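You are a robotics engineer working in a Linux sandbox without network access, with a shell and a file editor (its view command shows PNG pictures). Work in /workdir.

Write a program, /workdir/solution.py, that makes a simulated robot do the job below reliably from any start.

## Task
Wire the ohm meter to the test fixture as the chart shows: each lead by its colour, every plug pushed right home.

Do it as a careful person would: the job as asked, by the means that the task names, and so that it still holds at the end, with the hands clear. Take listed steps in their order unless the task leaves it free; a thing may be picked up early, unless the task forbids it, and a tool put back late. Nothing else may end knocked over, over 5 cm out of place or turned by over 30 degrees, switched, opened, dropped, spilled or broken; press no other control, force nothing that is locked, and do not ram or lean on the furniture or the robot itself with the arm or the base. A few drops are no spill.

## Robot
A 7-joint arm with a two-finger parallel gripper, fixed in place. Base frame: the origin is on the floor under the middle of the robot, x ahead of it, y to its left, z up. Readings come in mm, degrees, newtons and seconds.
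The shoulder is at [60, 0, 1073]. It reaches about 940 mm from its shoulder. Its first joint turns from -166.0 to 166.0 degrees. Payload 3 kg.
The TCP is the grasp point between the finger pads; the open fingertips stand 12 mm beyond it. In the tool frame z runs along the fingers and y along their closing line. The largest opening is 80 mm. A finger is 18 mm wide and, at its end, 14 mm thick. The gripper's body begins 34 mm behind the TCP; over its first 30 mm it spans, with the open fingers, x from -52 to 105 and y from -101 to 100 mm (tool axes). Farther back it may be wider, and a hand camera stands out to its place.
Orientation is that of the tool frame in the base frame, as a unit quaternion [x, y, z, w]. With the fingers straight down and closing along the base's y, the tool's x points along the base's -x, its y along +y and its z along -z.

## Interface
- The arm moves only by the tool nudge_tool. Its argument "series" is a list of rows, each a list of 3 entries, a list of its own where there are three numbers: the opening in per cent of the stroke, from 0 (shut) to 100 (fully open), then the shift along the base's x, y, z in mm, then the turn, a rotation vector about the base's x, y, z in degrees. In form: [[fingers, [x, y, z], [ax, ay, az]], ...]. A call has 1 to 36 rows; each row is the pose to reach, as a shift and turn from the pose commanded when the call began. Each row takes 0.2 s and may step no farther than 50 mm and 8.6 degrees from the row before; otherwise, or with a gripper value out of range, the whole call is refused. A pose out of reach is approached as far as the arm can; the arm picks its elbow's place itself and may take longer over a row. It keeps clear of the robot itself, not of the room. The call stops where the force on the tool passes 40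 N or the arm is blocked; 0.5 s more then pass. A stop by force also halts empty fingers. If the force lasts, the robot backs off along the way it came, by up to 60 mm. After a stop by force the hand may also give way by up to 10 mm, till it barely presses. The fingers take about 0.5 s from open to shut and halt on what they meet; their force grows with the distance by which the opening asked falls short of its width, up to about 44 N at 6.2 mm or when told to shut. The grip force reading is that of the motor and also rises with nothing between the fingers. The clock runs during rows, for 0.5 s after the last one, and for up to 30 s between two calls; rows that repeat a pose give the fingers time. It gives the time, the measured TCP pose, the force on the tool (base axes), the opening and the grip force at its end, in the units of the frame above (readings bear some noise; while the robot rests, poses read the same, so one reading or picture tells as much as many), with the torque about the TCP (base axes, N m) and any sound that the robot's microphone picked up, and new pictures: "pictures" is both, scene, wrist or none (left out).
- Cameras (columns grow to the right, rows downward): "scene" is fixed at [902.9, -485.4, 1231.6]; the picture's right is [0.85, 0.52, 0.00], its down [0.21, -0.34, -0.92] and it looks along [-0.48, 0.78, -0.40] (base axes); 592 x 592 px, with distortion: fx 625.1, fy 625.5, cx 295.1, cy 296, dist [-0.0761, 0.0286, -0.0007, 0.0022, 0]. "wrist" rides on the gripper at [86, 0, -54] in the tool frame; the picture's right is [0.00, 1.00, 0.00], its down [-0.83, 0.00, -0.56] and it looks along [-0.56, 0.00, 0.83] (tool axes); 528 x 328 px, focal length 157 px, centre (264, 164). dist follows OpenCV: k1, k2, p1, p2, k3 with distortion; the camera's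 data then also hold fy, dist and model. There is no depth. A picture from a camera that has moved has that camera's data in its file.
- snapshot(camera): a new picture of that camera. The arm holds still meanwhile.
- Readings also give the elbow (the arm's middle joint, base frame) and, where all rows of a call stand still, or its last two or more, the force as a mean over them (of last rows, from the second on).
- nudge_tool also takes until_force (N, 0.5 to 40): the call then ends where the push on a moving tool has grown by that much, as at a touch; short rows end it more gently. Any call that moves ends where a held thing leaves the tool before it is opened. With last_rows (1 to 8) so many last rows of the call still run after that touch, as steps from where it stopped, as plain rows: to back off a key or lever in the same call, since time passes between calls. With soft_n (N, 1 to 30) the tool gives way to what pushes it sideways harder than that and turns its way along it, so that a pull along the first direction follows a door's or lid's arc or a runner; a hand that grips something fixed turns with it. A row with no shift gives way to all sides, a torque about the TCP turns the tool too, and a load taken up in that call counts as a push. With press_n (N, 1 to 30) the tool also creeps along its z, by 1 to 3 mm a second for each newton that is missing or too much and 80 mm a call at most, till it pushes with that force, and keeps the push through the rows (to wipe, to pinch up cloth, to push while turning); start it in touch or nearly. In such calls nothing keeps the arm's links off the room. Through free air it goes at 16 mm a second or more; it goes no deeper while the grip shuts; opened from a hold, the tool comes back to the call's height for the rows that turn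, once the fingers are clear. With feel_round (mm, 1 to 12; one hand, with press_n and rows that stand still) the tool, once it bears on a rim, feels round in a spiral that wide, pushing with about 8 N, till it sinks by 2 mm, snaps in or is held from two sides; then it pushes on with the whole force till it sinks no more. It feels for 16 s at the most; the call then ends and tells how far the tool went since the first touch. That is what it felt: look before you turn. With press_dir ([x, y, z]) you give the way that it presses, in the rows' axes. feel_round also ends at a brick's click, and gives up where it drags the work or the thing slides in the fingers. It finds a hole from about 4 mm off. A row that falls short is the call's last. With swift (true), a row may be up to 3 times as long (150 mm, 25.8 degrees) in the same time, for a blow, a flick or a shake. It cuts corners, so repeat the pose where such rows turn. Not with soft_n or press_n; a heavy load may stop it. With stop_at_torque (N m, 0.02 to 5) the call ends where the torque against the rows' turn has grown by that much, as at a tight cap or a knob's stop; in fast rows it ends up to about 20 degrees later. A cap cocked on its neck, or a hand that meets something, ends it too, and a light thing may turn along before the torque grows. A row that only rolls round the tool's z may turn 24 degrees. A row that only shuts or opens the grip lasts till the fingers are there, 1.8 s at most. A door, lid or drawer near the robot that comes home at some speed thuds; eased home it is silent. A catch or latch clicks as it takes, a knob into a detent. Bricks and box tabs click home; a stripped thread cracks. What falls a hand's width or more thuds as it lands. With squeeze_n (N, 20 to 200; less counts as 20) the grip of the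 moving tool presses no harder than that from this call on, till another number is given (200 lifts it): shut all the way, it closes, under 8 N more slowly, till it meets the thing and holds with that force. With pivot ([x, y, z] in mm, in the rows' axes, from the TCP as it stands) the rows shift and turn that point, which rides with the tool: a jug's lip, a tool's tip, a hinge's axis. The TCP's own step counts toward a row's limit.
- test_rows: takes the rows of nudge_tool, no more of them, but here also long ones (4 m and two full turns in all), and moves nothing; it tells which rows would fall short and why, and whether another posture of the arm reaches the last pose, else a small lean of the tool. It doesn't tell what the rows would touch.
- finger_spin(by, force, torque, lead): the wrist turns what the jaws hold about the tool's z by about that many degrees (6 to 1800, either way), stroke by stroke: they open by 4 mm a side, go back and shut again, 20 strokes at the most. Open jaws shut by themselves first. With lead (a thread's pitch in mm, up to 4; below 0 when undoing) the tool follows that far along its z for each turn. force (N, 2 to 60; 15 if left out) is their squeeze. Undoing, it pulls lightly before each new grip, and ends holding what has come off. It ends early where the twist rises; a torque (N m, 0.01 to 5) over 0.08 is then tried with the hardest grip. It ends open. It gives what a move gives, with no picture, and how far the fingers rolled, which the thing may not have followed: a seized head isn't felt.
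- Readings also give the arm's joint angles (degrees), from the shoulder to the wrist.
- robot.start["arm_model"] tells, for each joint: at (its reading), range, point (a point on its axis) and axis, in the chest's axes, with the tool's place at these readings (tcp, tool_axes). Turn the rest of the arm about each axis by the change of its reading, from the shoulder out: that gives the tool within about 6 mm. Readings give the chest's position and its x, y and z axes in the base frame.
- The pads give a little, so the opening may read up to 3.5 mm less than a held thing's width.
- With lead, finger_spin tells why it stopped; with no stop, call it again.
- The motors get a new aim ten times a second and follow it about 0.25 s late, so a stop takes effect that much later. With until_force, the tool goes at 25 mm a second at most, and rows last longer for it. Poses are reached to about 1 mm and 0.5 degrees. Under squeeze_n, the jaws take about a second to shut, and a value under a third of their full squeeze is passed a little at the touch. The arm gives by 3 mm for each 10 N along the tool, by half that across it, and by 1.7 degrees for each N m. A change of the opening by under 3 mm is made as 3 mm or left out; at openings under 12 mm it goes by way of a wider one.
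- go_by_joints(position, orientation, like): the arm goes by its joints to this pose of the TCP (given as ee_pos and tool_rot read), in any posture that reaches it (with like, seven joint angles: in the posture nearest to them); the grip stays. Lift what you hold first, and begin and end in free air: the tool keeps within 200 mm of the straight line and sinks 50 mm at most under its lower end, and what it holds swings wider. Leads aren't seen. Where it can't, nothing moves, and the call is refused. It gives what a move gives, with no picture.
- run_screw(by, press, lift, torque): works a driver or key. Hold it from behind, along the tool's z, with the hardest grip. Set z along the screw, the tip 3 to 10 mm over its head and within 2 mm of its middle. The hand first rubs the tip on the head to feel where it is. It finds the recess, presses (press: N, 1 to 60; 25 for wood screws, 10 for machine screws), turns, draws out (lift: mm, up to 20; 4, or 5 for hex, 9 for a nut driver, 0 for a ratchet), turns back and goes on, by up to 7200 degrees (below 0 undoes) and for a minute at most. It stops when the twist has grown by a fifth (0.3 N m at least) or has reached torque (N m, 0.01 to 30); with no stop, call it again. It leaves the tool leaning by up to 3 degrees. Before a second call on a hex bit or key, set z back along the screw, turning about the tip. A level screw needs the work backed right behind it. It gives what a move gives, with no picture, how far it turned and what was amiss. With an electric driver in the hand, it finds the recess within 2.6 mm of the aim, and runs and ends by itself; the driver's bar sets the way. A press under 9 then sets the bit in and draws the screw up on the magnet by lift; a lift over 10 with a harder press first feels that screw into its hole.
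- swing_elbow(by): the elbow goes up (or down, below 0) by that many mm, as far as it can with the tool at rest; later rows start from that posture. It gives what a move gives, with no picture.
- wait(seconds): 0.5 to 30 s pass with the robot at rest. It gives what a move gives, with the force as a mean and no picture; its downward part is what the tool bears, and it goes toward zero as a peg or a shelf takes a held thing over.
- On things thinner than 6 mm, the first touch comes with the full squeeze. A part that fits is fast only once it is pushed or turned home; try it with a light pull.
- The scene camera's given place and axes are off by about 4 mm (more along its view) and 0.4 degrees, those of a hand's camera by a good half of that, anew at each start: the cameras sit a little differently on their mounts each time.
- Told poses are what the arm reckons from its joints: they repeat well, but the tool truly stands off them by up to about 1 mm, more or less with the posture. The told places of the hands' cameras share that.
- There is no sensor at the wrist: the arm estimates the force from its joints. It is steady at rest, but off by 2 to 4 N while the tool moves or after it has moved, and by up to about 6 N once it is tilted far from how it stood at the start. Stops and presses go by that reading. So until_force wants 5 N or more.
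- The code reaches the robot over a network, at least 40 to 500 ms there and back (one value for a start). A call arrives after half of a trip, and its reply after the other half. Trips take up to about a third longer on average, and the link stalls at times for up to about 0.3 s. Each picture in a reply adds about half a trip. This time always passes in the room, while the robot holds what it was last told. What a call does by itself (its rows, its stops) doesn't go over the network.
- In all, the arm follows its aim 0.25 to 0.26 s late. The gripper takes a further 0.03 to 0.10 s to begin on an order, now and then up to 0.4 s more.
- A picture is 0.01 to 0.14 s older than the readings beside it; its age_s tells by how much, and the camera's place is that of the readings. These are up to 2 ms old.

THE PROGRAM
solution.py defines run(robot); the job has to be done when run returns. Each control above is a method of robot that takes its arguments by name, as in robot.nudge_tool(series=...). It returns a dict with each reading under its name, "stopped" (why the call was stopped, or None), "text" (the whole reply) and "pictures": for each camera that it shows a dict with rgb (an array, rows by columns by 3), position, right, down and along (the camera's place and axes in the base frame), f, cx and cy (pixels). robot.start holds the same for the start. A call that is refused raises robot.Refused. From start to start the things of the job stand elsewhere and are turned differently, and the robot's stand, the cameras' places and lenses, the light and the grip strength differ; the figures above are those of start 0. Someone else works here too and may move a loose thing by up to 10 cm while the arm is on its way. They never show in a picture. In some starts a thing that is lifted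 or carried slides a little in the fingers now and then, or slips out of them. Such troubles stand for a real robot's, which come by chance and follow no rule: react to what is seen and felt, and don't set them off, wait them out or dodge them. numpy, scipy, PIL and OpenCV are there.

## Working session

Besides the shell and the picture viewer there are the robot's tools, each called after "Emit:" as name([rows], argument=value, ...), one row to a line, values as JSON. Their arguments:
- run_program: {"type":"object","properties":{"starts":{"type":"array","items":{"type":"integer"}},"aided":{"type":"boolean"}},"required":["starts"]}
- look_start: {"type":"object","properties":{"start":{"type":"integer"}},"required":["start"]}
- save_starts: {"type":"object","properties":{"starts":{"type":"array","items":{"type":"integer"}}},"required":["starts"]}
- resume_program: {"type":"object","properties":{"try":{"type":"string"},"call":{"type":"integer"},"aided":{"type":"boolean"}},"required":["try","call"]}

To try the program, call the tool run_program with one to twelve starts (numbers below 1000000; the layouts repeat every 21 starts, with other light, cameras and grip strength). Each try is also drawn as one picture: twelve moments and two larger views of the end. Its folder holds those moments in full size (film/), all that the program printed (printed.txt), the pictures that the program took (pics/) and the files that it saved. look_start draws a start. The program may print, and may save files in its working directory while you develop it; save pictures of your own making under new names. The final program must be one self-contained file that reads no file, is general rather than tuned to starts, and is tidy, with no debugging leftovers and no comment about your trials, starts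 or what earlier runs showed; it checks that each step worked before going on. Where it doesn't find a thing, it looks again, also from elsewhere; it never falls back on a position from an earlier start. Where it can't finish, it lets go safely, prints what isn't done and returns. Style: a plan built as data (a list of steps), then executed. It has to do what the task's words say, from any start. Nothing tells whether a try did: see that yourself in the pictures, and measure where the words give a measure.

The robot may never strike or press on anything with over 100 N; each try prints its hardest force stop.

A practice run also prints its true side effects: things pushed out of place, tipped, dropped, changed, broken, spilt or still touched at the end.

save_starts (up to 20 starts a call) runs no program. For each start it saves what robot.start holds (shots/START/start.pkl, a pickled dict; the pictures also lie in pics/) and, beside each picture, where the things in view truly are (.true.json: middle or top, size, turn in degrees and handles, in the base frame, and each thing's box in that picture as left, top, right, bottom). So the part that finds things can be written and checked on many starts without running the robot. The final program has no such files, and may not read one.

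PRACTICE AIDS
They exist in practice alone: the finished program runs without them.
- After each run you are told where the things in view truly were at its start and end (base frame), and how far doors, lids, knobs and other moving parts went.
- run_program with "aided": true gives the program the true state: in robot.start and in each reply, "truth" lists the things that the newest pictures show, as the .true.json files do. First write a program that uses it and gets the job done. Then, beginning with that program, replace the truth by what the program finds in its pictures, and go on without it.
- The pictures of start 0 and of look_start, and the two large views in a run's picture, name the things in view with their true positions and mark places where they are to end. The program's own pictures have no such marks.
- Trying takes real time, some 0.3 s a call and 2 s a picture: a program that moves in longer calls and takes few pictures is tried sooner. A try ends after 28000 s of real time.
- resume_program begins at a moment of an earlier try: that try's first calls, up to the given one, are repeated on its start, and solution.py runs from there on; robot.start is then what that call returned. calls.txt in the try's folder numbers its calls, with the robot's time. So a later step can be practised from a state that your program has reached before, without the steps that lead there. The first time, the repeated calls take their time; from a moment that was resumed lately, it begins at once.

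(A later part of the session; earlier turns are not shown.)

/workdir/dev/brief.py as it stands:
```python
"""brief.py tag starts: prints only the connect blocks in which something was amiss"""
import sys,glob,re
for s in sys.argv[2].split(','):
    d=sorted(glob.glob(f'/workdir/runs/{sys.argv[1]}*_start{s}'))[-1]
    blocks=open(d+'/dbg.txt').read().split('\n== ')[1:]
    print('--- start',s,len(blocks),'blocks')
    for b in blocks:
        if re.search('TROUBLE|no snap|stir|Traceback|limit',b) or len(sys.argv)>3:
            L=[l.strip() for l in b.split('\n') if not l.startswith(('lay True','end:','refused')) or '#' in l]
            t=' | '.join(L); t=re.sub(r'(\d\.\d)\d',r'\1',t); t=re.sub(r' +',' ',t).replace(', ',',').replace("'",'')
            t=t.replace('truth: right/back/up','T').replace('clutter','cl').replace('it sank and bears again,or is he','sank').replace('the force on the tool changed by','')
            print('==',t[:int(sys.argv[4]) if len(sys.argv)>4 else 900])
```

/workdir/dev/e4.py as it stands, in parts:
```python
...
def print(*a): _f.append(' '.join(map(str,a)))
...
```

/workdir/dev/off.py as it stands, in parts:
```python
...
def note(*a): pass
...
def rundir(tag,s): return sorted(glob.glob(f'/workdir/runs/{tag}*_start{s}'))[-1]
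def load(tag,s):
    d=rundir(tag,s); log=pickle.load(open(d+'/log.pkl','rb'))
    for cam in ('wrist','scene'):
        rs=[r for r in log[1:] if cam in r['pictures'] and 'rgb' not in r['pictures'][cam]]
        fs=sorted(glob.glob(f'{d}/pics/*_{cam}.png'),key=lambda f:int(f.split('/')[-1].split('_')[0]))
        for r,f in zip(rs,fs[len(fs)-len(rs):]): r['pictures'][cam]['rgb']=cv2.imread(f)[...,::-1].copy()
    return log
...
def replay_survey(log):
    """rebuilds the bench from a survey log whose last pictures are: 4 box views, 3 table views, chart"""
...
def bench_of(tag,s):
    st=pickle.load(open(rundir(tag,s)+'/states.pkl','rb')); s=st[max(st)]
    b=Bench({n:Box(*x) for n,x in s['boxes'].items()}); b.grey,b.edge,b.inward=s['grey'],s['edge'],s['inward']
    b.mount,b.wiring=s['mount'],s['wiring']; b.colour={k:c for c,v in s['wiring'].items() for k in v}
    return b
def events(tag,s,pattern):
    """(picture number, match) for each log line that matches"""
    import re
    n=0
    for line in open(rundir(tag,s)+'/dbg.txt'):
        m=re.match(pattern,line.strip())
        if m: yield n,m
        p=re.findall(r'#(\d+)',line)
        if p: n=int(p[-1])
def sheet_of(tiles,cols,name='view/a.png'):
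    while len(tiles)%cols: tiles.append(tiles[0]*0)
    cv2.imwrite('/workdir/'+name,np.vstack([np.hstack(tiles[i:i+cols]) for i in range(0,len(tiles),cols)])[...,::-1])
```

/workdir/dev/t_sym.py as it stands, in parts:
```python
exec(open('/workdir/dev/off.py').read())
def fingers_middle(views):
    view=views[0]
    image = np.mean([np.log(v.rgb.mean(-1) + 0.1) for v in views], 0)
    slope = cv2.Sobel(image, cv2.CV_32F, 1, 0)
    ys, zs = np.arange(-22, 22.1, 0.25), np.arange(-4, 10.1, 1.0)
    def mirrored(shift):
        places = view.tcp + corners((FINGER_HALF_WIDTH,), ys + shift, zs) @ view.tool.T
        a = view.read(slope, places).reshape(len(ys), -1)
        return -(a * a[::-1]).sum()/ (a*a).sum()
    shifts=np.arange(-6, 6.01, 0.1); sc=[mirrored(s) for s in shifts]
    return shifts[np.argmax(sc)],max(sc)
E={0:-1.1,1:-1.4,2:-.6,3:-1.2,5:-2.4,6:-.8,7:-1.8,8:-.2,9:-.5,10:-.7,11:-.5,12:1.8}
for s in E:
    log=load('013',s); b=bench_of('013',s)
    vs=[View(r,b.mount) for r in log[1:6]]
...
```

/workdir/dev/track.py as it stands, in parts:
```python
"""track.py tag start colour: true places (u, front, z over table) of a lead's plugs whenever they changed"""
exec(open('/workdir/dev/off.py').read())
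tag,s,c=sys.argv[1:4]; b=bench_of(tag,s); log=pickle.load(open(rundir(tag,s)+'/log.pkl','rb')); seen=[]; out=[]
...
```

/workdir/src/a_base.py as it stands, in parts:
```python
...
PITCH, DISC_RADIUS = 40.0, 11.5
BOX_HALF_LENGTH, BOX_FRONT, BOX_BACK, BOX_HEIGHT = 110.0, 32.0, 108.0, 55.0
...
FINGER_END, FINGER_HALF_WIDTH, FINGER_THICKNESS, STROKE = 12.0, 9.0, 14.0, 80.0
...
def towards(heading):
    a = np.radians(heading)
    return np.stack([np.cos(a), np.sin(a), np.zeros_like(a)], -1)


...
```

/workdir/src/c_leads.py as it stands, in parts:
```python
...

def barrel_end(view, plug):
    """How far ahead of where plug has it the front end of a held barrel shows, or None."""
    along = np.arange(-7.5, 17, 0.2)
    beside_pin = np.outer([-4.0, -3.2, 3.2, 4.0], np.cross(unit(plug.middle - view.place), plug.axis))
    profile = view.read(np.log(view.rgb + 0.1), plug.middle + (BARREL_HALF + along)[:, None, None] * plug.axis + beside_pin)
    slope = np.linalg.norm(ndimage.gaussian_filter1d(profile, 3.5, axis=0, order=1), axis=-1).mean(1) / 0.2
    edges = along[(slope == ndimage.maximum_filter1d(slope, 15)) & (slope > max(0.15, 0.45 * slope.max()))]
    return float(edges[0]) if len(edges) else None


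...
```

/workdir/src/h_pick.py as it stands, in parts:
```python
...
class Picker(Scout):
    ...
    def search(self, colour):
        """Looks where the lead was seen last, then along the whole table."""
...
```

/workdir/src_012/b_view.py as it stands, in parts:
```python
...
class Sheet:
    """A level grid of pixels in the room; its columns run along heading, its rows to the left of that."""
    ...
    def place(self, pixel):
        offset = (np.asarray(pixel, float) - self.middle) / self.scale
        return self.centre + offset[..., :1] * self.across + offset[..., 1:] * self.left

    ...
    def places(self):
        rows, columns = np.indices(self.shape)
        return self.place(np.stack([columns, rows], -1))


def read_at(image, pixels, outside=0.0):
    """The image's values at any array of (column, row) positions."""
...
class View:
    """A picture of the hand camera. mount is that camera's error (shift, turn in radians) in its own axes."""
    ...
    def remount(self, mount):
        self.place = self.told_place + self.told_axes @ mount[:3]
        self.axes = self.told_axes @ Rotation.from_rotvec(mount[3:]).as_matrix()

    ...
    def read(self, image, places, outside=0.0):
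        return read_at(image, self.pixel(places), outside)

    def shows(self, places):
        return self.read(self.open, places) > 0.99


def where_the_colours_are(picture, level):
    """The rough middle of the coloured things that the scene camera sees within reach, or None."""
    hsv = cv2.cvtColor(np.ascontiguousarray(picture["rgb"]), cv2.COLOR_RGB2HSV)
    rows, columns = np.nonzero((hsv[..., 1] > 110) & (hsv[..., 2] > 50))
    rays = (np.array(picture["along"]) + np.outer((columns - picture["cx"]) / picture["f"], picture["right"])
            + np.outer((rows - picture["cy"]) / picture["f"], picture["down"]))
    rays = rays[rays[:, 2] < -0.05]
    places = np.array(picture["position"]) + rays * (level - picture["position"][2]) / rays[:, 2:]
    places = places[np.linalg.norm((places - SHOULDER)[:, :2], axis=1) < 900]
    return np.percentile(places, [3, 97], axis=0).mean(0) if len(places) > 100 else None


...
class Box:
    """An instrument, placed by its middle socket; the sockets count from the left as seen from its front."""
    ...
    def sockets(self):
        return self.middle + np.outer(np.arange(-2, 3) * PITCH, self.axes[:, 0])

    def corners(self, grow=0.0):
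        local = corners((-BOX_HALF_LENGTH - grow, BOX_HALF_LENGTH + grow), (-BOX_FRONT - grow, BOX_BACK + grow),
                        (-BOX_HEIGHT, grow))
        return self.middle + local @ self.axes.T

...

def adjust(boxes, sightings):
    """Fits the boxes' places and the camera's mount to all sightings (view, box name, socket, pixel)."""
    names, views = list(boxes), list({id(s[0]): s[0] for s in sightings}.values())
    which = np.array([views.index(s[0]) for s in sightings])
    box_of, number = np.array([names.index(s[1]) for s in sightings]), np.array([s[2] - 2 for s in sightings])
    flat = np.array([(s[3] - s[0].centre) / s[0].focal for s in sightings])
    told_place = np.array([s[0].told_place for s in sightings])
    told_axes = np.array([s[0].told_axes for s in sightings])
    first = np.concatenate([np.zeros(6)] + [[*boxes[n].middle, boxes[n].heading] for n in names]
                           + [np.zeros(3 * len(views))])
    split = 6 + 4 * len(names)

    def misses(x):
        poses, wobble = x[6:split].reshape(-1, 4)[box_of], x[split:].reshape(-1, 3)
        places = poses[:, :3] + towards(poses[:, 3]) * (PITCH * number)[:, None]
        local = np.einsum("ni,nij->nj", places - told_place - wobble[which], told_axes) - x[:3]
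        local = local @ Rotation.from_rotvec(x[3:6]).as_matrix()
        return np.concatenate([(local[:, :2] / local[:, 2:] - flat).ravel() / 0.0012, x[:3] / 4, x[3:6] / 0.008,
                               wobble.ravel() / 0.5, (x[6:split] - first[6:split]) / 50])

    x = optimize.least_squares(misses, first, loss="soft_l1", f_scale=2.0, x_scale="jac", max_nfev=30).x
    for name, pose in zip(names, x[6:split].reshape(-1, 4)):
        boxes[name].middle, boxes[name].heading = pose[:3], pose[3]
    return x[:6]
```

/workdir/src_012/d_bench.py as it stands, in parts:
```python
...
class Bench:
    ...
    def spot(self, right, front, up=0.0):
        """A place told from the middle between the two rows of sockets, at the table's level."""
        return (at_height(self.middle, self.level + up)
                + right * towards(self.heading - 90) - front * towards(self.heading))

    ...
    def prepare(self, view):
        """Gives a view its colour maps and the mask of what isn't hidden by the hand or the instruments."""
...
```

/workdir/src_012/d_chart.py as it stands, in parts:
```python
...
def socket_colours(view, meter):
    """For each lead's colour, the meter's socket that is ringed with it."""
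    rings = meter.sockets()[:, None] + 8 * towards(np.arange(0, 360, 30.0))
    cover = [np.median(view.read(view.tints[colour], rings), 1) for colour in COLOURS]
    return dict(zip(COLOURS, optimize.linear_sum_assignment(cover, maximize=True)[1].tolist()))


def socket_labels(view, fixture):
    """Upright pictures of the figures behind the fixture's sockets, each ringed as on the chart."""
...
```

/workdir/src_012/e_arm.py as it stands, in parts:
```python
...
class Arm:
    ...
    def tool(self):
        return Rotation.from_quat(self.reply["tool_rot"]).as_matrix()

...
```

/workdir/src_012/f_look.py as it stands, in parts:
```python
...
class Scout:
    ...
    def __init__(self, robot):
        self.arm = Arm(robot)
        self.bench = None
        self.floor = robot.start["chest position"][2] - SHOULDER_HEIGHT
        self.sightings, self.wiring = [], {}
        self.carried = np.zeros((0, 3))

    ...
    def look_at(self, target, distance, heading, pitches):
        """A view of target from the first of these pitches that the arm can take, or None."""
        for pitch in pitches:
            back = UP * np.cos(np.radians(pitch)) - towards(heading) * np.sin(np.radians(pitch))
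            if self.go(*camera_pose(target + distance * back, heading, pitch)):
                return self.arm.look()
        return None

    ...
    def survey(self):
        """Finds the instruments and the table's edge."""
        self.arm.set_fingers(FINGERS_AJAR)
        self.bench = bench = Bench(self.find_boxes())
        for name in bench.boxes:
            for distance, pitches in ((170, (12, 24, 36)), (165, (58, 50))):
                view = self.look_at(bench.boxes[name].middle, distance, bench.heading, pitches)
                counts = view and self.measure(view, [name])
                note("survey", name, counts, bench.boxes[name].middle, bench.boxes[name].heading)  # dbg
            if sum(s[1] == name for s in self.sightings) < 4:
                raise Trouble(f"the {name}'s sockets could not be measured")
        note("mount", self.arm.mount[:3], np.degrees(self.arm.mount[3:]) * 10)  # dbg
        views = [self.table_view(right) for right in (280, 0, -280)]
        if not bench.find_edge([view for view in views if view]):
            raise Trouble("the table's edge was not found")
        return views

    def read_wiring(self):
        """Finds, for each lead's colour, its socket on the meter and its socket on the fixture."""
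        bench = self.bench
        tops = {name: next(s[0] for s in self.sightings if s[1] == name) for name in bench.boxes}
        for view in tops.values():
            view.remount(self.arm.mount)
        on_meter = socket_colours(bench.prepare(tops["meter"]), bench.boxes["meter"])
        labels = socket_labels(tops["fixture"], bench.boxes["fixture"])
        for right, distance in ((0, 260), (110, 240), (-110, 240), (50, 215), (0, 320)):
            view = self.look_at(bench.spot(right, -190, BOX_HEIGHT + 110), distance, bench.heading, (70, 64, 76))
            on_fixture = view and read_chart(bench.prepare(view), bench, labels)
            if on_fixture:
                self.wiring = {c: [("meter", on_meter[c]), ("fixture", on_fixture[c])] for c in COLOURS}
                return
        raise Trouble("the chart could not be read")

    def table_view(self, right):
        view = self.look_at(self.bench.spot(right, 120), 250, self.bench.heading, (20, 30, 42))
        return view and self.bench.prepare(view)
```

View /workdir/view/a.png

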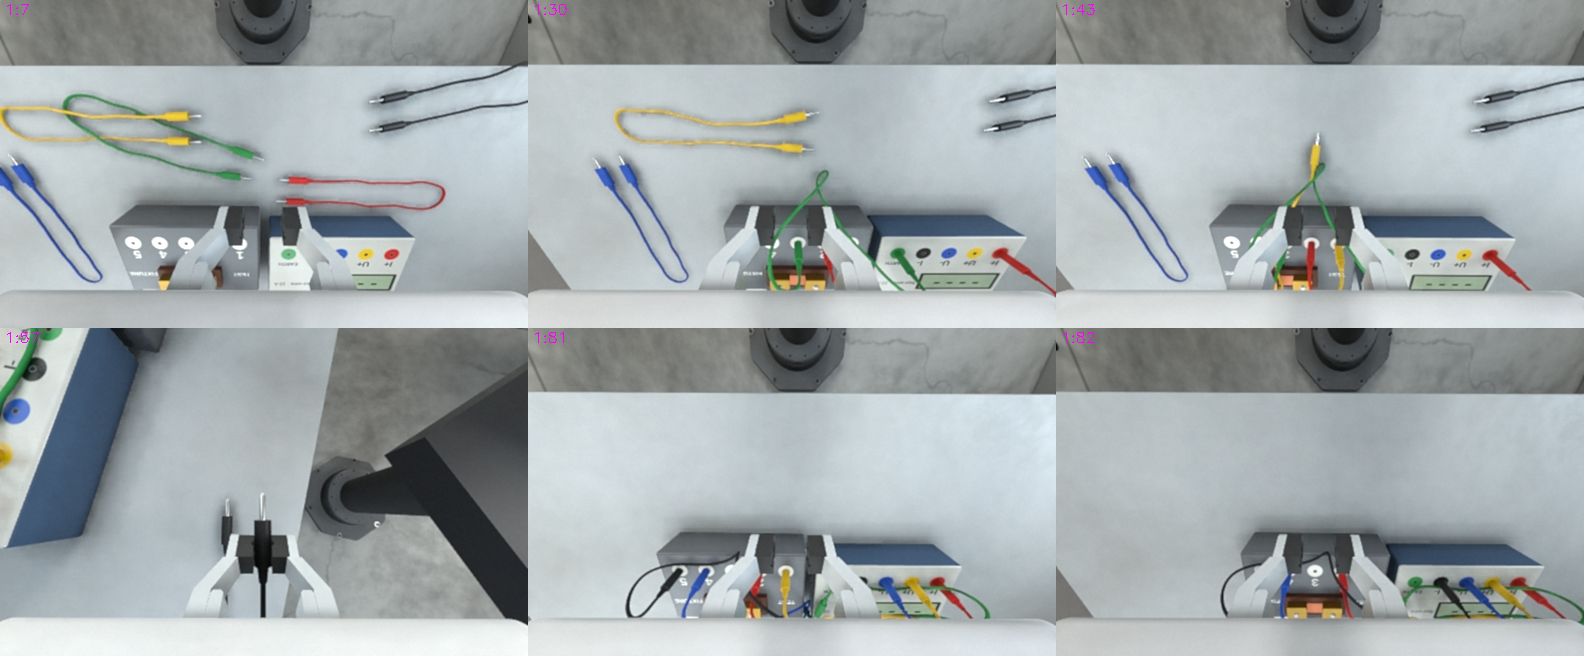

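```bash
cd /workdir && grep -B1 -E ' (pop|thud)' runs/013_start*/dbg.txt | cut -d/ -f2- | sed -E 's/013_start//; s/\/dbg.txt//; s/ +/ /g' | grep -v '^--' | cut -c1-75 | paste - - ; cat > dev/ends.py <<'EOF'
exec(open('/workdir/dev/off.py').read())
tiles=[]
for s in sys.argv[2].split(','):
    d=rundir(sys.argv[1],s); b=bench_of(sys.argv[1],s); log=load(sys.argv[1],s); v=View(log[-1],b.mount)
    sh=Sheet(b.spot(0,20,60),b.heading-90,270,150,0.7); im=(v.read(v.rgb,sh.places())[::-1]*255).astype(np.uint8).copy()
    cv2.putText(im,s,(4,200),0,0.6,(255,0,255)); tiles.append(im)
sheet_of(tiles,4)
EOF
python3 dev/ends.py 013 0,1,2,3,5,6,7,8,9,10,11,12
```

```text
0-H f3 4.40 T-0	0: [417 t=640] nudge_tool pop [-1.8, 0. ,-1.9] #66
1-lay False	1: [326 t=500] go_by_joints pop, pop [ 1.8, 0.5,-2.1]
1-H m1 2.80 T-0	1: [342 t=528] nudge_tool pop [-1.1, 1.1,-0.4] #51
1-H m1 3.20 T-0	1: [358 t=562] nudge_tool pop [ 1.6, 1.6,-0.3] #53
10-cord u12 d60 e179 h-15 (0, 180, 0) 0.00 lumps 1 hanging 100.53 width 0.0	10: [877 t=1458] go_by_joints thud [ 1.4, 0.4,-1.6] #123
3-H f0 5.00 T-0	3: [367 t=644] nudge_tool pop [-0.5, 1.2,-0.9] #55
5-H f0 5.80 T-0	5: [443 t=776] nudge_tool pop [ 0.2, 4.7,-0.1] #64
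6-close u-39 d156 e78 h113 0.11 moved 0.76	6: [245 t=448] nudge_tool thud [3. ,0.5,1.8]
7-TROUBLE the yellow plug slipped out of the fingers	7: [1090 t=1758] nudge_tool pop [ 2.8, 15.2,-22.6]
```

View /workdir/view/a.png

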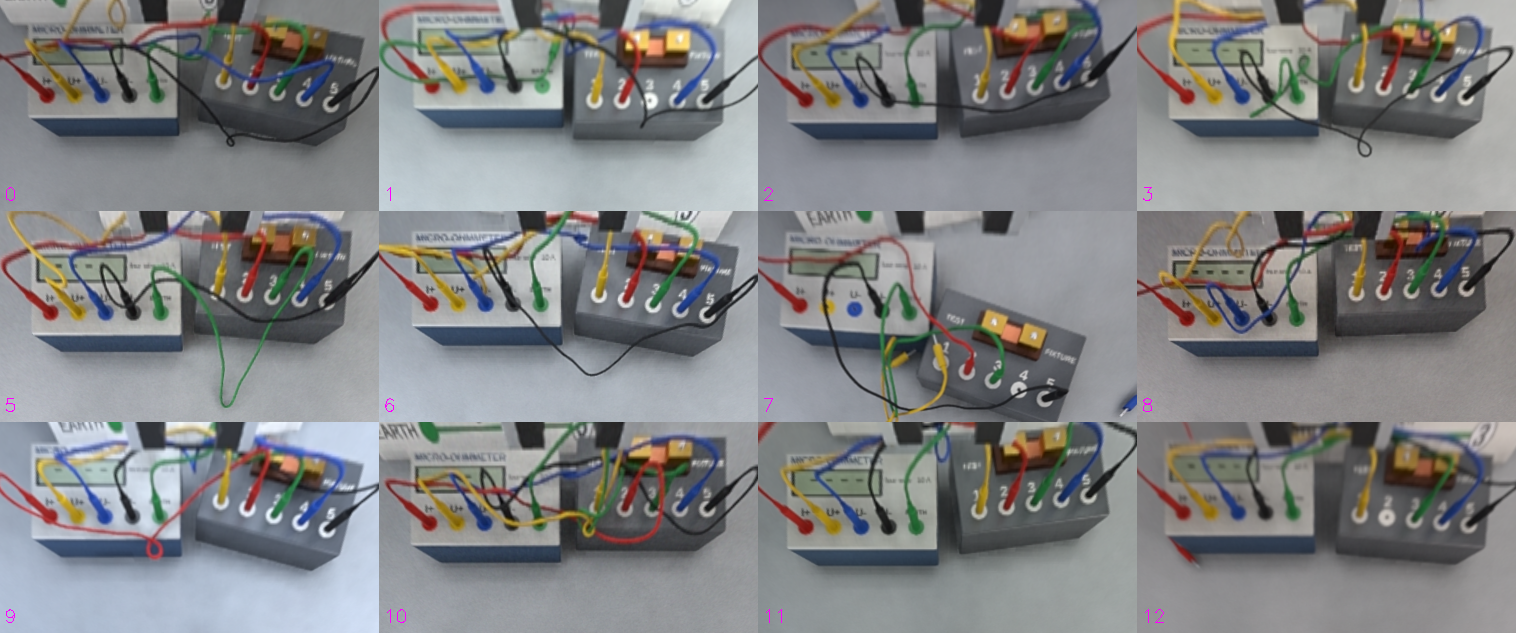

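```bash
cd /workdir && cat > dev/t_lay.py <<'EOF'
import re,sys,glob
for s in sys.argv[2].split(','):
    t=open(glob.glob(f'/workdir/runs/{sys.argv[1]}_start{s}/dbg.txt')[0]).read(); out=[]
    for b in t.split('\n== ')[1:]:
        if 'lay ' in b and 'TROUBLE' not in b:
            m=re.search(r"carry \('(\w)\w+', (\d)\) (\S+) wound (\d+)",b); c=re.findall(r'close u(\S+) d(\S+) e\S+ h(\S+)',b)[-1]
            out.append('%s>%s%s w%s %s h%s'%(b[:3],m[1],m[2],m[4],''.join(x[0] for x in re.findall(r'lay (\w)',b)),c[2]))
    print(s,' | '.join(out))
EOF
python3 dev/t_lay.py 013 0,1,2,3,5,6,7,8,9,10,11,12; grep -h refused runs/013_start*/dbg.txt | sed -E 's/[0-9.-]+/N/g; s/#.*//' | cut -c1-200 | sort | uniq -c | sort -rn | head -4; grep -c 'no route' runs/013_start*/dbg.txt | cut -d: -f2 | tr '\n' ' '
```

```text
0 gre>m4 w0 TTTT h104 | bla>f4 w0 TTTT h-15 | yel>m1 w0 TTTT h140 | blu>m2 w0 TTTT h-149 | red>m0 w0 TTTT h-163
1 red>m0 w0 FTTT h-98 | gre>m4 w0 FTTT h123 | yel>m1 w0 FTTT h174 | bla>f4 w0 FTTT h-157 | blu>m2 w0 FTTT h-131
2 gre>f2 w0 TTTT h140 | red>f1 w0 TTTT h-117 | bla>f4 w0 TTTT h-148 | yel>m1 w0 TTTT h156 | blu>m2 w0 TTTT h-150
3 red>m0 w0 TTTT h-101 | gre>m4 w0 TTTT h119 | bla>f4 w0 TTTT h-146 | yel>m1 w0 TTTT h116 | blu>m2 w0 TTTT h-80
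5 red>f1 w0 FTTT h-78 | gre>m4 w0 FTTT h111 | bla>f4 w0 FTTT h-145 | blu>m2 w0 FTTT h-153 | yel>m1 w0 TTTT h86
6 red>m0 w0 TTTT h-129 | yel>m1 w0 TTTT h132 | blu>m2 w0 TTTT h-147 | gre>m4 w0 TTTT h110 | bla>f4 w0 TTTT h123
7 gre>f2 w0 TTTT h-150 | bla>f4 w0 TTTT h-68 | red>m0 w0 TTTT h-94
8 gre>m4 w0 TTTT h148 | bla>f4 w0 TTTT h-138 | blu>m2 w0 TTTT h-142 | yel>m1 w0 TTTT h171 | red>m0 w0 TTTT h-171
9 red>f1 w0 FFTT h-100 | gre>m4 w0 FTTT h103 | bla>f4 w0 FTTT h-143 | yel>m1 w0 FTTT h172 | blu>m2 w0 TTTT h-79
10 red>f1 w0 TTTT h-144 | gre>f2 w0 TTTT h130 | bla>f4 w0 TTTT h-93 | blu>m2 w0 TTTT h-146 | yel>m1 w0 TTTT h36
11 gre>f2 w0 TTTT h130 | bla>f4 w0 TTTT h-142 | yel>m1 w0 TTTT h159 | blu>m2 w0 TTTT h-140 | red>f1 w0 TTTT h-126
12 gre>m4 w0 TTTT h114 | yel>m1 w0 TTTT h144 | bla>f4 w0 TTTT h-127 | blu>m2 w0 TTTT h-138
     17 refused it found no way there; nothing moved
0 0 0 0 0 0 0 0 0 0 0 0 
```

```bash
cd /workdir && grep -B1 'not where it was' runs/013_start*/dbg.txt | grep -v TROUBLE | grep -v '^--' | cut -d/ -f2- | sed -E "s/013_start//; s/\/dbg.txt//; s/ +/ /g; s/'//g" | cut -c1-140; cat > dev/t_moved.py <<'EOF'
exec(open('/workdir/dev/off.py').read())
for s in sys.argv[2].split(','):
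    log=pickle.load(open(rundir(sys.argv[1],s)+'/log.pkl','rb')); out=[]
    first={}
    for t in log[0]['truth']:
        if 'plug' in t['name']: first.setdefault(t['name'],[]).append(np.array(t['centre']))
    for name,P in first.items():
        for i,r in enumerate(log):
            d=[min(np.linalg.norm(np.array(t['centre'])-p) for p in P) for t in r.get('truth',[]) if t['name']==name]
            if len(d)==2 and min(d)>20: out.append('%s#%d'%(name[:3],i)); break
    import re
    t=open(rundir(sys.argv[1],s)+'/dbg.txt').read(); st={}
    for c,n in re.findall(r'== (\w+) \d+ #(\d+)',t): st.setdefault(c[:3],n)
    print(s,[o+'/'+st.get(o[:3],'') for o in out if int(o.split('#')[1])<=int(st.get(o[:3],999))+1])
EOF
python3 dev/t_moved.py 013 0,1,2,3,5,6,7,8,9,10,11,12; python3 dev/brief.py 013 10,6,0 | grep -v 'sits badly' | cut -c1-330
```

```text
5-found [(u-209 d17 e218 h-27, 0.06)] [((40.0, 20, 0), 20)] #52
6-found [(u-193 d26 e209 h-29, 0.12)] [((40.0, 0, 0), 7)] #42
6-found [(u-10 d70 e165 h61, 0.14)] [((40.0, -14, 0), 20)] #48
6-found [(u-192 d25 e210 h1, 0.12)] [((40.0, 0, 0), 5)] #50
6-found [(u-192 d24 e211 h0, 0.12)] [((40.0, 0, 0), 5)] #52
0 []
1 []
2 []
3 []
5 []
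6 []
7 []
8 []
9 []
10 ['yel#25/49']
11 []
12 []
--- start 10 31 blocks
== black 205 #37 | found [(u-103 d171 e62 h-150,0.1)] [((40.0,0,0),3)] #38 | close u-104 d171 e63 h-150 0.1 moved 0.7 | take (40.0,0,0) cl 0.1 high 0.6 width 10.6 #39 | slide -0.5 T(ax-1 tilt0) | carry (fixture,4) 0 wound 0.0 | lay True #40 | slide -1.9 T(ax-2 tilt-0) | enter 9.3 [-0.8,0.2,-9.3] | push 2.2 4.2 no snap #41 | slid
== yellow 300 #49 | found [(u24 d52 e197 h142,0.0)] [((0,36,-7),87)] #50 | close u25 d53 e196 h135 0.0 moved 1.3 | take (0,36,-7) cl 62.3 high 0.2 width 10.9 | spot [-12.,-84.,0.] 30 22.4 | take (40.0,0.0,0.0) cl 0.0 high 0.7 width 11.2 #51 | slide 3.7 T(ax3 tilt-14) | carry (fixture,0) 0 wound 0.0 #52 | slide 2.1 T(ax2 tilt13) 
== yellow 486 #72 | found [(u39 d107 e140 h-144,0.0),(u-11 d15 e219 h157,0.0)] [((40.0,-20,0),12)] #73 | close u39 d107 e140 h-145 0.0 moved 0.2 | take (40.0,-20,0) cl 3.9 high -0.2 width 10.9 #74 | slide -4.7 T(ax-5 tilt-12) | carry (fixture,0) 0 wound 0.0 #75 | slide -6.1 T(ax-6 tilt12) | enter 1.2 [-1.1,6.3,-8. ] | TROUBLE th
== yellow 541 #79 #80 #81 #82 | TROUBLE the yellow cord cant be taken anywhere
== yellow 714 #100 #101 #102 #103 | TROUBLE the yellow cord cant be taken anywhere
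--- start 6 24 blocks
== green 128 #22 | found [(u107 d62 e173 h89,0.0),(u113 d93 e140 h98,0.0)] [((0,0,-12),66),((0,0,-12),51)] #23 | close u106 d64 e171 h89 0.0 moved 1.9 | take (0,0,-12) cl 13.4 high 1.6 width 10.4 | spot [-48.,12.,0.] -45 36.5 | take (40.0,0.0,0.0) cl 0.0 high 6.8 | TROUBLE the fingers did not come down round the green plug
== green 151 #24 #25 #26 #27 #28 | TROUBLE no free green plug is to be seen
== black 196 #34 | found [(u-42 d144 e91 h-136,0.0)] [((40.0,0,0),2)] #35 | close u-43 d143 e92 h-136 0.1 moved 1.0 | take (40.0,0,0) cl 0.0 high 2.0 width 10.4 #36 | slide -0.1 T(ax-1 tilt-1) | carry (fixture,4) 0 wound 0.0 | lay True #37 | slide -1.1 T(ax-3 tilt7) | enter -0.2 [-4.7,-4.1,-3.1] | TROUBLE the black plugs pin did
== black 253 #41 | found [(u-193 d26 e209 h-29,0.1)] [((40.0,0,0),7)] #42 | TROUBLE the black plug is not where it was
== black 261 #43 #44 #45 #46 | cord u-97 d149 e85 h75 (0,0,0) 0.0 lumps 4 hanging 99.1 width 2.8 #47 | found [(u-10 d70 e165 h61,0.1)] [((40.0,-14,0),20)] #48 | TROUBLE the black plug is not where it was
== black 302 #49 | found [(u-192 d25 e210 h1,0.1)] [((40.0,0,0),5)] #50 | TROUBLE the black plug is not where it was
== black 311 #51 | found [(u-192 d24 e211 h0,0.1)] [((40.0,0,0),5)] #52 | TROUBLE the black plug is not where it was
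== yellow 347 #58 | found [(u60 d143 e99 h123,0.0)] [((40.0,0,0),2)] #59 | close u60 d145 e97 h123 0.0 moved 1.4 | take (40.0,0,0) cl 0.0 high 1.9 width 11.0 #60 | slide 0.3 T(ax1 tilt-2) | carry (meter,1) 0 wound 0.0 | lay True #61 | slide -0.7 T(ax-1 tilt5) | enter -1.5 [-5.8,3.1,-2.3] | TROUBLE the yellow plugs pin did not fi
== green 480 #77 #78 #79 #80 #81 | TROUBLE no free green plug is to be seen
== green 501 #82 #83 #84 #85 | cord u264 d50 e185 h120 (0,-18,-7) 0.0 lumps 1 hanging 229.7 width 0.0 #86 #87 #88 #89 #90 | TROUBLE no free green plug is to be seen
== black 649 #105 | found [(u-6 d69 e166 h73,0.1)] [((0,0,-12),58)] #106 | close u-6 d70 e165 h76 0.0 moved 0.7 | take (0,0,-12) cl 20.2 high 1.6 width 12.1 | spot [-48.,-24.,0.] 15 15.0 | take (40.0,0.0,0.0) cl 0.0 high 2.9 width 11.0 #107 | slide 2.1 T(ax3 tilt-3) | carry (fixture,4) 0 wound 0.0 | lay True #108 | slide -5.3 T(
--- start 0 17 blocks
== red 34 #10 | found [(u-66 d90 e144 h-62,0.0),(u-84 d54 e180 h-62,0.0)] [((40.0,7,0),7),((0,0,12),55)] #11 | close u-88 d55 e179 h-63 0.0 moved 3.1 | take (0,0,12) cl 0.0 high 1.2 width 10.4 | spot [ 36.,-48.,0.] 30 34.1 | take (40.0,0.0,0.0) cl 0.0 high 4.8 | TROUBLE the fingers did not come down round the red plug
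== red 56 #12 #13 #14 #15 #16 | TROUBLE no free red plug is to be seen
== black 179 #32 | found [(u-18 d131 e102 h-143,0.1)] [((40.0,0,0),6)] #33 | close u-19 d130 e103 h-143 0.1 moved 1.3 | take (40.0,0,0) cl 0.2 high 0.9 width 10.7 #34 | slide 0.1 T(ax0 tilt-6) | carry (fixture,4) 12 wound 0.0 | lay True #35 | slide -1.1 T(ax-1 tilt6) | enter 0.2 [-0.9,-1.9,-6.6] it sank and | push 11.5 4.6 no sn
== black 285 #45 | found [(u-11 d113 e121 h-15,0.1)] [((40.0,-7,0),15)] #46 | close u-13 d114 e120 h-15 0.0 moved 2.3 | [297 t=457] nudge_tool stopped in row 9: the force on the tool passed its limit at 40 N (the readings are from after the stop); the c [-0.7,0.8,0.9] | take (40.0,-7,0) cl 1.5 high 1.2 width 10.7 #47 | slide 0.1
== red 466 #73 #74 #75 #76 #77 | TROUBLE no free red plug is to be seen
```

```bash
cd /workdir && cat > dev/crop.py <<'EOF'
"""crop.py tag start:pic:u:front ... -> top-down crops (240 x 200 mm) round a bench spot"""
exec(open('/workdir/dev/off.py').read())
tiles=[]
for a in sys.argv[2:]:
    s,n,u,f=a.split(':'); b=bench_of(sys.argv[1],s); v=View(load(sys.argv[1],s)[int(n)],b.mount)
    sh=Sheet(b.spot(float(u),float(f),6),b.heading-90,130,100,1.2); im=(v.read(v.rgb,sh.places())[::-1]*255).astype(np.uint8).copy()
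    cv2.putText(im,s+':'+n,(4,234),0,0.5,(255,0,255)); tiles.append(im)
sheet_of(tiles,min(len(tiles),4))
EOF
python3 dev/crop.py 013 0:11:-90:110 0:12:-90:110 6:23:100:110 6:24:100:110 12:22:-120:110 12:23:-120:110 6:41:-190:80 6:42:-190:80 0:73:-60:110 6:77:150:110 6:85:230:90 10:49:20:110
```

```text
(no output)
```

View /workdir/view/a.png

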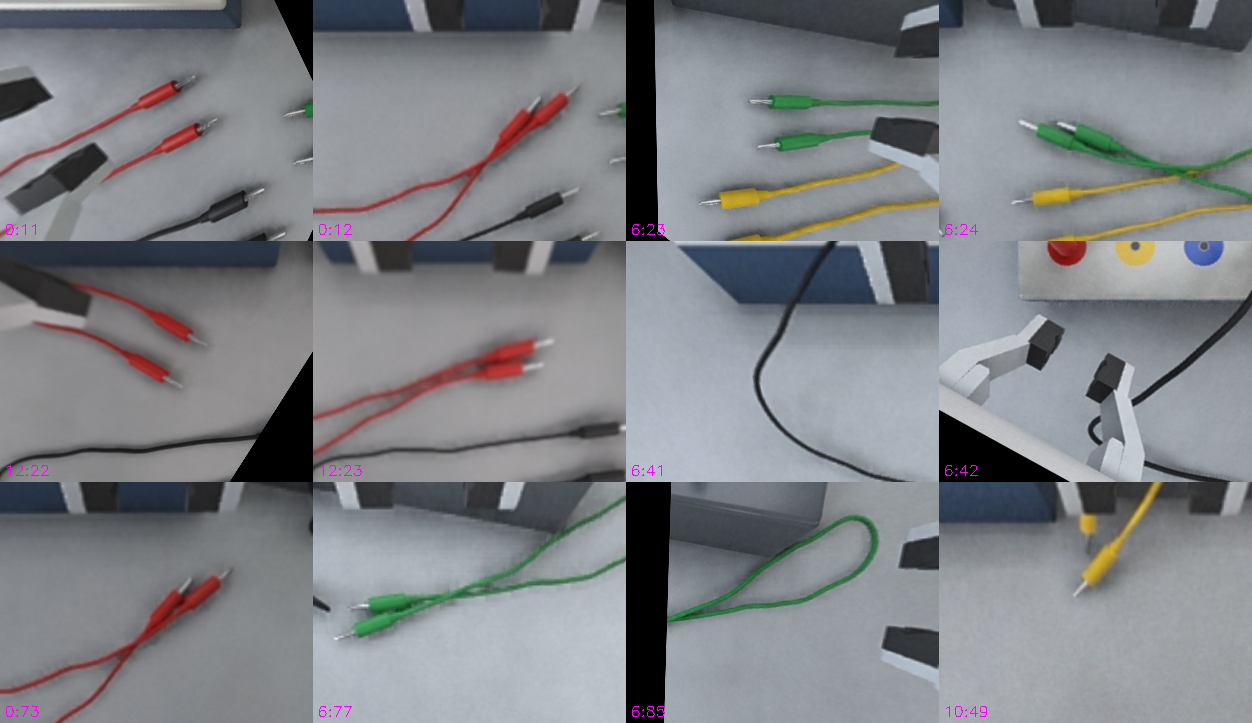

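```bash
cd /workdir && cp -r src src_013 && cat > dev/ed.py <<'EOF'
class Ed:
    def __init__(s,p): s.p='/workdir/src/'+p; s.t=open(s.p).read()
    def rep(s,a,b):
        assert s.t.count(a)==1,(s.t.count(a),a[:70]); s.t=s.t.replace(a,b)
    def between(s,a,b,new):
        i=s.t.index(a); j=s.t.index(b,i+1) if b else len(s.t); s.t=s.t[:i]+new+s.t[j:]
    def __enter__(s): return s
    def __exit__(s,e,*a):
        if e is None: open(s.p,'w').write(s.t)
EOF
python3 - <<'EOF'
import sys; sys.path.insert(0,'dev'); from ed import Ed
with Ed('b_view.py') as e:
    e.rep('''def where_the_colours_are(''','''def fingers_middle(views):
    """How far along the tool's y the fingers' line of symmetry seems to lie, in views with the same opening."""
    view, ys, shifts = views[0], np.arange(-22, 22.1, 0.25), np.arange(-6, 6.01, 0.1)
    slope = cv2.Sobel(np.mean([np.log(v.rgb.mean(-1) + 0.1) for v in views], 0), cv2.CV_32F, 1, 0)

    def likeness(shift):
        places = view.tcp + corners((FINGER_HALF_WIDTH,), ys + shift, np.arange(-4, 11)) @ view.tool.T
        edges = view.read(slope, places).reshape(len(ys), -1)
        return -(edges * edges[::-1]).sum() / (edges * edges).sum()

    return max(shifts, key=likeness)


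def where_the_colours_are(''')
    e.rep('''def adjust(boxes, sightings):
    """Fits the boxes' places and the camera's mount to all sightings (view, box name, socket, pixel)."""''',
'''def top_picture(view, middle, heading, margin=0):
    """A level picture of the strip of a box's top that bears the sockets, with a margin round it."""
    places = Sheet(middle, heading, BOX_HALF_LENGTH + 8 + margin, BOX_FRONT + margin, 1.5).places()
    return np.log(view.read(view.rgb.mean(-1), places) + 0.2)


def find_again(view, box, picture, reach):
    """The box where its top looks most like picture, within reach of where it was, and the likeness."""
    found = []
    for heading in box.heading + np.linspace(-0.3, 0.3, 61) * reach:
        match = cv2.matchTemplate(top_picture(view, box.middle, heading, reach), picture, cv2.TM_CCOEFF_NORMED)
        likeness, pixel = cv2.minMaxLoc(match)[1::2]
        found.append((Box(Sheet(box.middle, heading, reach, reach, 1.5).place(pixel), heading), likeness))
    return max(found, key=lambda f: f[1])


def adjust(boxes, sightings, sideways=0.0):
    """Fits the boxes' places and the camera's mount to all sightings (view, box name, socket, pixel).

    These don't tell how far the camera sits off to the side; that is given as sideways.
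    """''')
    e.rep('''(local[:, :2] / local[:, 2:] - flat).ravel() / 0.0012, x[:3] / 4, x[3:6] / 0.008,
                               wobble.ravel() / 0.5, (x[6:split] - first[6:split]) / 50])''','''(local[:, :2] / local[:, 2:] - flat).ravel() / 0.0012,
                               (x[:3] - [sideways, 0, 0]) / [0.2, 4, 4], x[3:6] / 0.008,
                               wobble.ravel() / 0.5, (x[6:split] - first[6:split]) / 50])''')
with Ed('f_look.py') as e:
    e.rep('''        note("mount", self.arm''','''        views = list({id(s[0]): s[0] for s in self.sightings}.values())
        self.arm.mount = adjust(bench.boxes, self.sightings, -fingers_middle(views[::-1]))
        for view in views:
            view.remount(self.arm.mount)
        self.tops = {name: next(s[0] for s in self.sightings if s[1] == name) for name in bench.boxes}
        self.pictures = {name: top_picture(self.tops[name], box.middle, box.heading) for name, box in bench.boxes.items()}
        note("mount", self.arm''')
    e.rep('''        self.sightings, self.wiring = [], {}
''','''        self.sightings, self.tops, self.pictures, self.wiring = [], {}, {}, {}
''')
    e.rep('''        tops = {name: next(s[0] for s in self.sightings if s[1] == name) for name in bench.boxes}
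        for view in tops.values():
            view.remount(self.arm.mount)
        on_meter = socket_colours(bench.prepare(tops["meter"]), bench.boxes["meter"])
        labels = socket_labels(tops["fixture"], bench.boxes["fixture"])
''','''        on_meter = socket_colours(bench.prepare(self.tops["meter"]), bench.boxes["meter"])
        labels = socket_labels(self.tops["fixture"], bench.boxes["fixture"])
''')
    e.rep('''    def table_view(self''','''    def measure_again(self, name):
        """Looks whether an instrument still stands where it was, and follows it if not."""
        for reach in (110, 20):
            box = self.bench.boxes[name]
            view = self.look_at(box.middle, 230, box.heading + 90, (20, 32))
            if view is None:
                return
            found, likeness = find_again(view, box, self.pictures[name], reach)
            found, likeness = find_again(view, found, self.pictures[name], 6)
            moved = np.linalg.norm(found.sockets() - box.sockets(), axis=1).max()
            note("again", name, moved, likeness)  # dbg
            if likeness < 0.5 or moved < 2.5:
                return
            self.bench.boxes[name] = found

    def table_view(self''')
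with Ed('c_leads.py') as e:
    e.rep('''def barrel_end(view, plug):
    """How far ahead of where plug has it the front end of a held barrel shows, or None."""
    along = np.arange(-7.5, 17, 0.2)
''','''def barrel_end(view, plug, nearest=-7.5):
    """How far ahead of where plug has it the front end of a barrel between the fingers shows, or None."""
    along = np.arange(nearest, 20, 0.2)
''')
EOF
cat > dev/t_again.py <<'EOF'
exec(open('/workdir/dev/off.py').read())
for s in (0,3,5,7,9,10,12):
    log=load('013',s); b=bench_of('013',s); o=[]
    sc,views,L=replay_survey(log); tops={name: next(q[0] for q in sc.sightings if q[1] == name) for name in b.boxes}
    for name,box in b.boxes.items():
        tops[name].remount(b.mount); pic=top_picture(tops[name],box.middle,box.heading); v=View(log[-1],b.mount); t=time.time()
        f,l=find_again(v,box,pic,110); f,l=find_again(v,f,pic,6)
        o.append('%s %s %.1f l%.2f %.0fs'%(name,f.middle-box.middle,f.heading-box.heading,l,time.time()-t))
    m=adjust(sc.bench.boxes,sc.sightings,-fingers_middle(list({id(q[0]): q[0] for q in sc.sightings}.values())[::-1]))
    print(s,*o,m[:3],(sc.bench.boxes['meter'].middle-b.boxes['meter'].middle)@b.boxes['meter'].axes)
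EOF
python3 dev/t_again.py
```

```text
0 meter [-0.  -0.9  0. ] 0.2 l0.59 2s fixture [-1.5 -0.2  0. ] 0.3 l0.57 2s [ 1.5 -1.4 -3.3] [-1.5  0.   0. ]
3 meter [ 36. 113.   0.] 15.0 l0.58 2s fixture [129.   35.6   0. ] 7.0 l0.62 2s [1.2 0.4 1.9] [-1.2 -0.  -0. ]
5 meter [-0.5 -0.5  0. ] 0.1 l0.59 2s fixture [-1.4  0.6  0. ] 0.0 l0.49 2s [ 2.1 -0.4  2.5] [-2.1 -0.   0. ]
7 meter [-10.5  10.3   0. ] -3.9 l0.58 2s fixture [119.6  11.    0. ] -20.4 l0.58 2s [ 1.7 -1.1  1.5] [-1.7 -0.   0. ]
9 meter [ 0.5 -0.5  0. ] 0.2 l0.56 2s fixture [115.8  30.4   0. ] -2.9 l0.65 2s [ 0.7  0.  -1.4] [-0.6 -0.   0. ]
10 meter [ 0.  -0.9  0. ] 0.2 l0.52 2s fixture [127.   40.9   0. ] 2.6 l0.57 2s [ 1.   0.5 -0.2] [-1.  0.  0.]
12 meter [ 0.5 -1.4  0. ] -0.1 l0.62 2s fixture [-2.9 -0.6  0. ] -0.9 l0.61 2s [-2.2  0.6  1. ] [ 2.2 -0.   0. ]
```

```bash
cd /workdir && python3 - <<'EOF'
import sys; sys.path.insert(0,'dev'); from ed import Ed
with Ed('b_view.py') as e:
    e.between('def top_picture(','def adjust(','''def find_again(view, box, lighter):
    """The box near where it was, by its row of discs, in which plugs may stand. None where no row shows."""
    sheet = Sheet(box.middle, box.heading, 220, 160, 1.5)
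    image = cv2.GaussianBlur(np.log(view.read(view.rgb.min(-1), sheet.places()) + 0.06), (0, 0), 1) * (1 if lighter else -1)
    grid, ring = sheet.pixel(sheet.places()), towards(np.arange(0, 360, 22.5))[:, :2] * sheet.scale
    steps = np.sort([read_at(image, grid + 9.5 * d) - read_at(image, grid + 13.5 * d) for d in ring], 0)
    discs = cv2.GaussianBlur(np.clip(steps[5:11].mean(0), 0, 0.6), (0, 0), 1.5)
    middles, found = grid[70:-70, 160:-160], []
    for swing in np.arange(-35, 35.1, 0.5):
        row = np.array([read_at(discs, middles + i * PITCH * sheet.scale * towards(swing)[:2]) for i in range(-2, 3)])
        score = np.sqrt(row).mean(0) ** 2
        found.append((score.max(), tuple(middles.reshape(-1, 2)[score.argmax()]), swing))
    score, pixel, swing = max(found)
    note("score", score)  # dbg
    return Box(sheet.place(pixel), box.heading + swing) if score > 0.12 else None


''')
with Ed('f_look.py') as e:
    e.rep('''        self.tops = {name: next(s[0] for s in self.sightings if s[1] == name) for name in bench.boxes}
        self.pictures = {name: top_picture(self.tops[name], box.middle, box.heading) for name, box in bench.boxes.items()}
''','')
    e.rep('self.sightings, self.tops, self.pictures, self.wiring = [], {}, {}, {}','self.sightings, self.wiring = [], {}')
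    e.rep('''        on_meter = socket_colours(bench.prepare(self.tops["meter"]), bench.boxes["meter"])
        labels = socket_labels(self.tops["fixture"], bench.boxes["fixture"])
''','''        tops = {name: next(s[0] for s in self.sightings if s[1] == name) for name in bench.boxes}
        on_meter = socket_colours(bench.prepare(tops["meter"]), bench.boxes["meter"])
        labels = socket_labels(tops["fixture"], bench.boxes["fixture"])
''')
    e.between('    def measure_again','    def table_view','''    def measure_again(self, name):
        """Looks whether an instrument still stands where it was, and follows it if not."""
        for _ in range(2):
            box = self.bench.boxes[name]
            view = self.look_at(box.middle, 220, box.heading + 90, (24, 34))
            found = view and find_again(view, box, name == "fixture")
            note("again", name, found and np.linalg.norm(found.sockets() - box.sockets(), axis=1).max())  # dbg
            if not found or np.linalg.norm(found.sockets() - box.sockets(), axis=1).max() < 2.5:
                return
            self.bench.boxes[name] = found

''')
EOF
cat > dev/t_again.py <<'EOF'
exec(open('/workdir/dev/off.py').read())
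def note(a,b): o.append('%.2f'%b)
for s in (0,1,3,5,6,7,9,10,12):
    log=load('013',s); b=bench_of('013',s); o=[]
    for name,box in b.boxes.items():
        v=View(log[-1],b.mount); t=time.time()
        f=find_again(v,box,name=='fixture')
        o.append('%s %s %.1f %.0fs'%(name,f.middle-box.middle,f.heading-box.heading,time.time()-t) if f else 'None')
    print(s,*o)
EOF
python3 dev/t_again.py
```

```text
0 0.56 meter [0.5 0.5 0. ] 0.0 1s 0.49 fixture [-1.1 -0.7  0. ] 0.0 1s
1 0.53 meter [0.9 1.9 0. ] 0.0 1s 0.38 fixture [0. 0. 0.] 0.0 1s
3 0.53 meter [0. 0. 0.] 0.0 1s 0.33 fixture [-0.5 -0.4  0. ] 0.0 1s
5 0.57 meter [-0.5  0.5  0. ] 0.0 1s 0.44 fixture [-0.9  0.1  0. ] 0.0 1s
6 0.47 fixture [ 0.8 -1.1  0. ] 0.0 1s 0.56 meter [ 1.4 -0.5  0. ] 0.0 1s
7 0.55 meter [-10.8  10.9   0. ] -4.0 1s 0.39 fixture [-120.4  -43.1    0. ] -21.5 1s
9 0.51 meter [0.  0.9 0. ] 0.0 1s 0.45 fixture [-1.2 -0.7  0. ] 0.0 1s
10 0.56 meter [-0.   0.9  0. ] 0.0 1s 0.38 fixture [-0.9  0.   0. ] 0.0 1s
12 0.49 meter [0.  0.9 0. ] 0.0 1s 0.35 fixture [-2.4 -0.3  0. ] 0.0 1s
```

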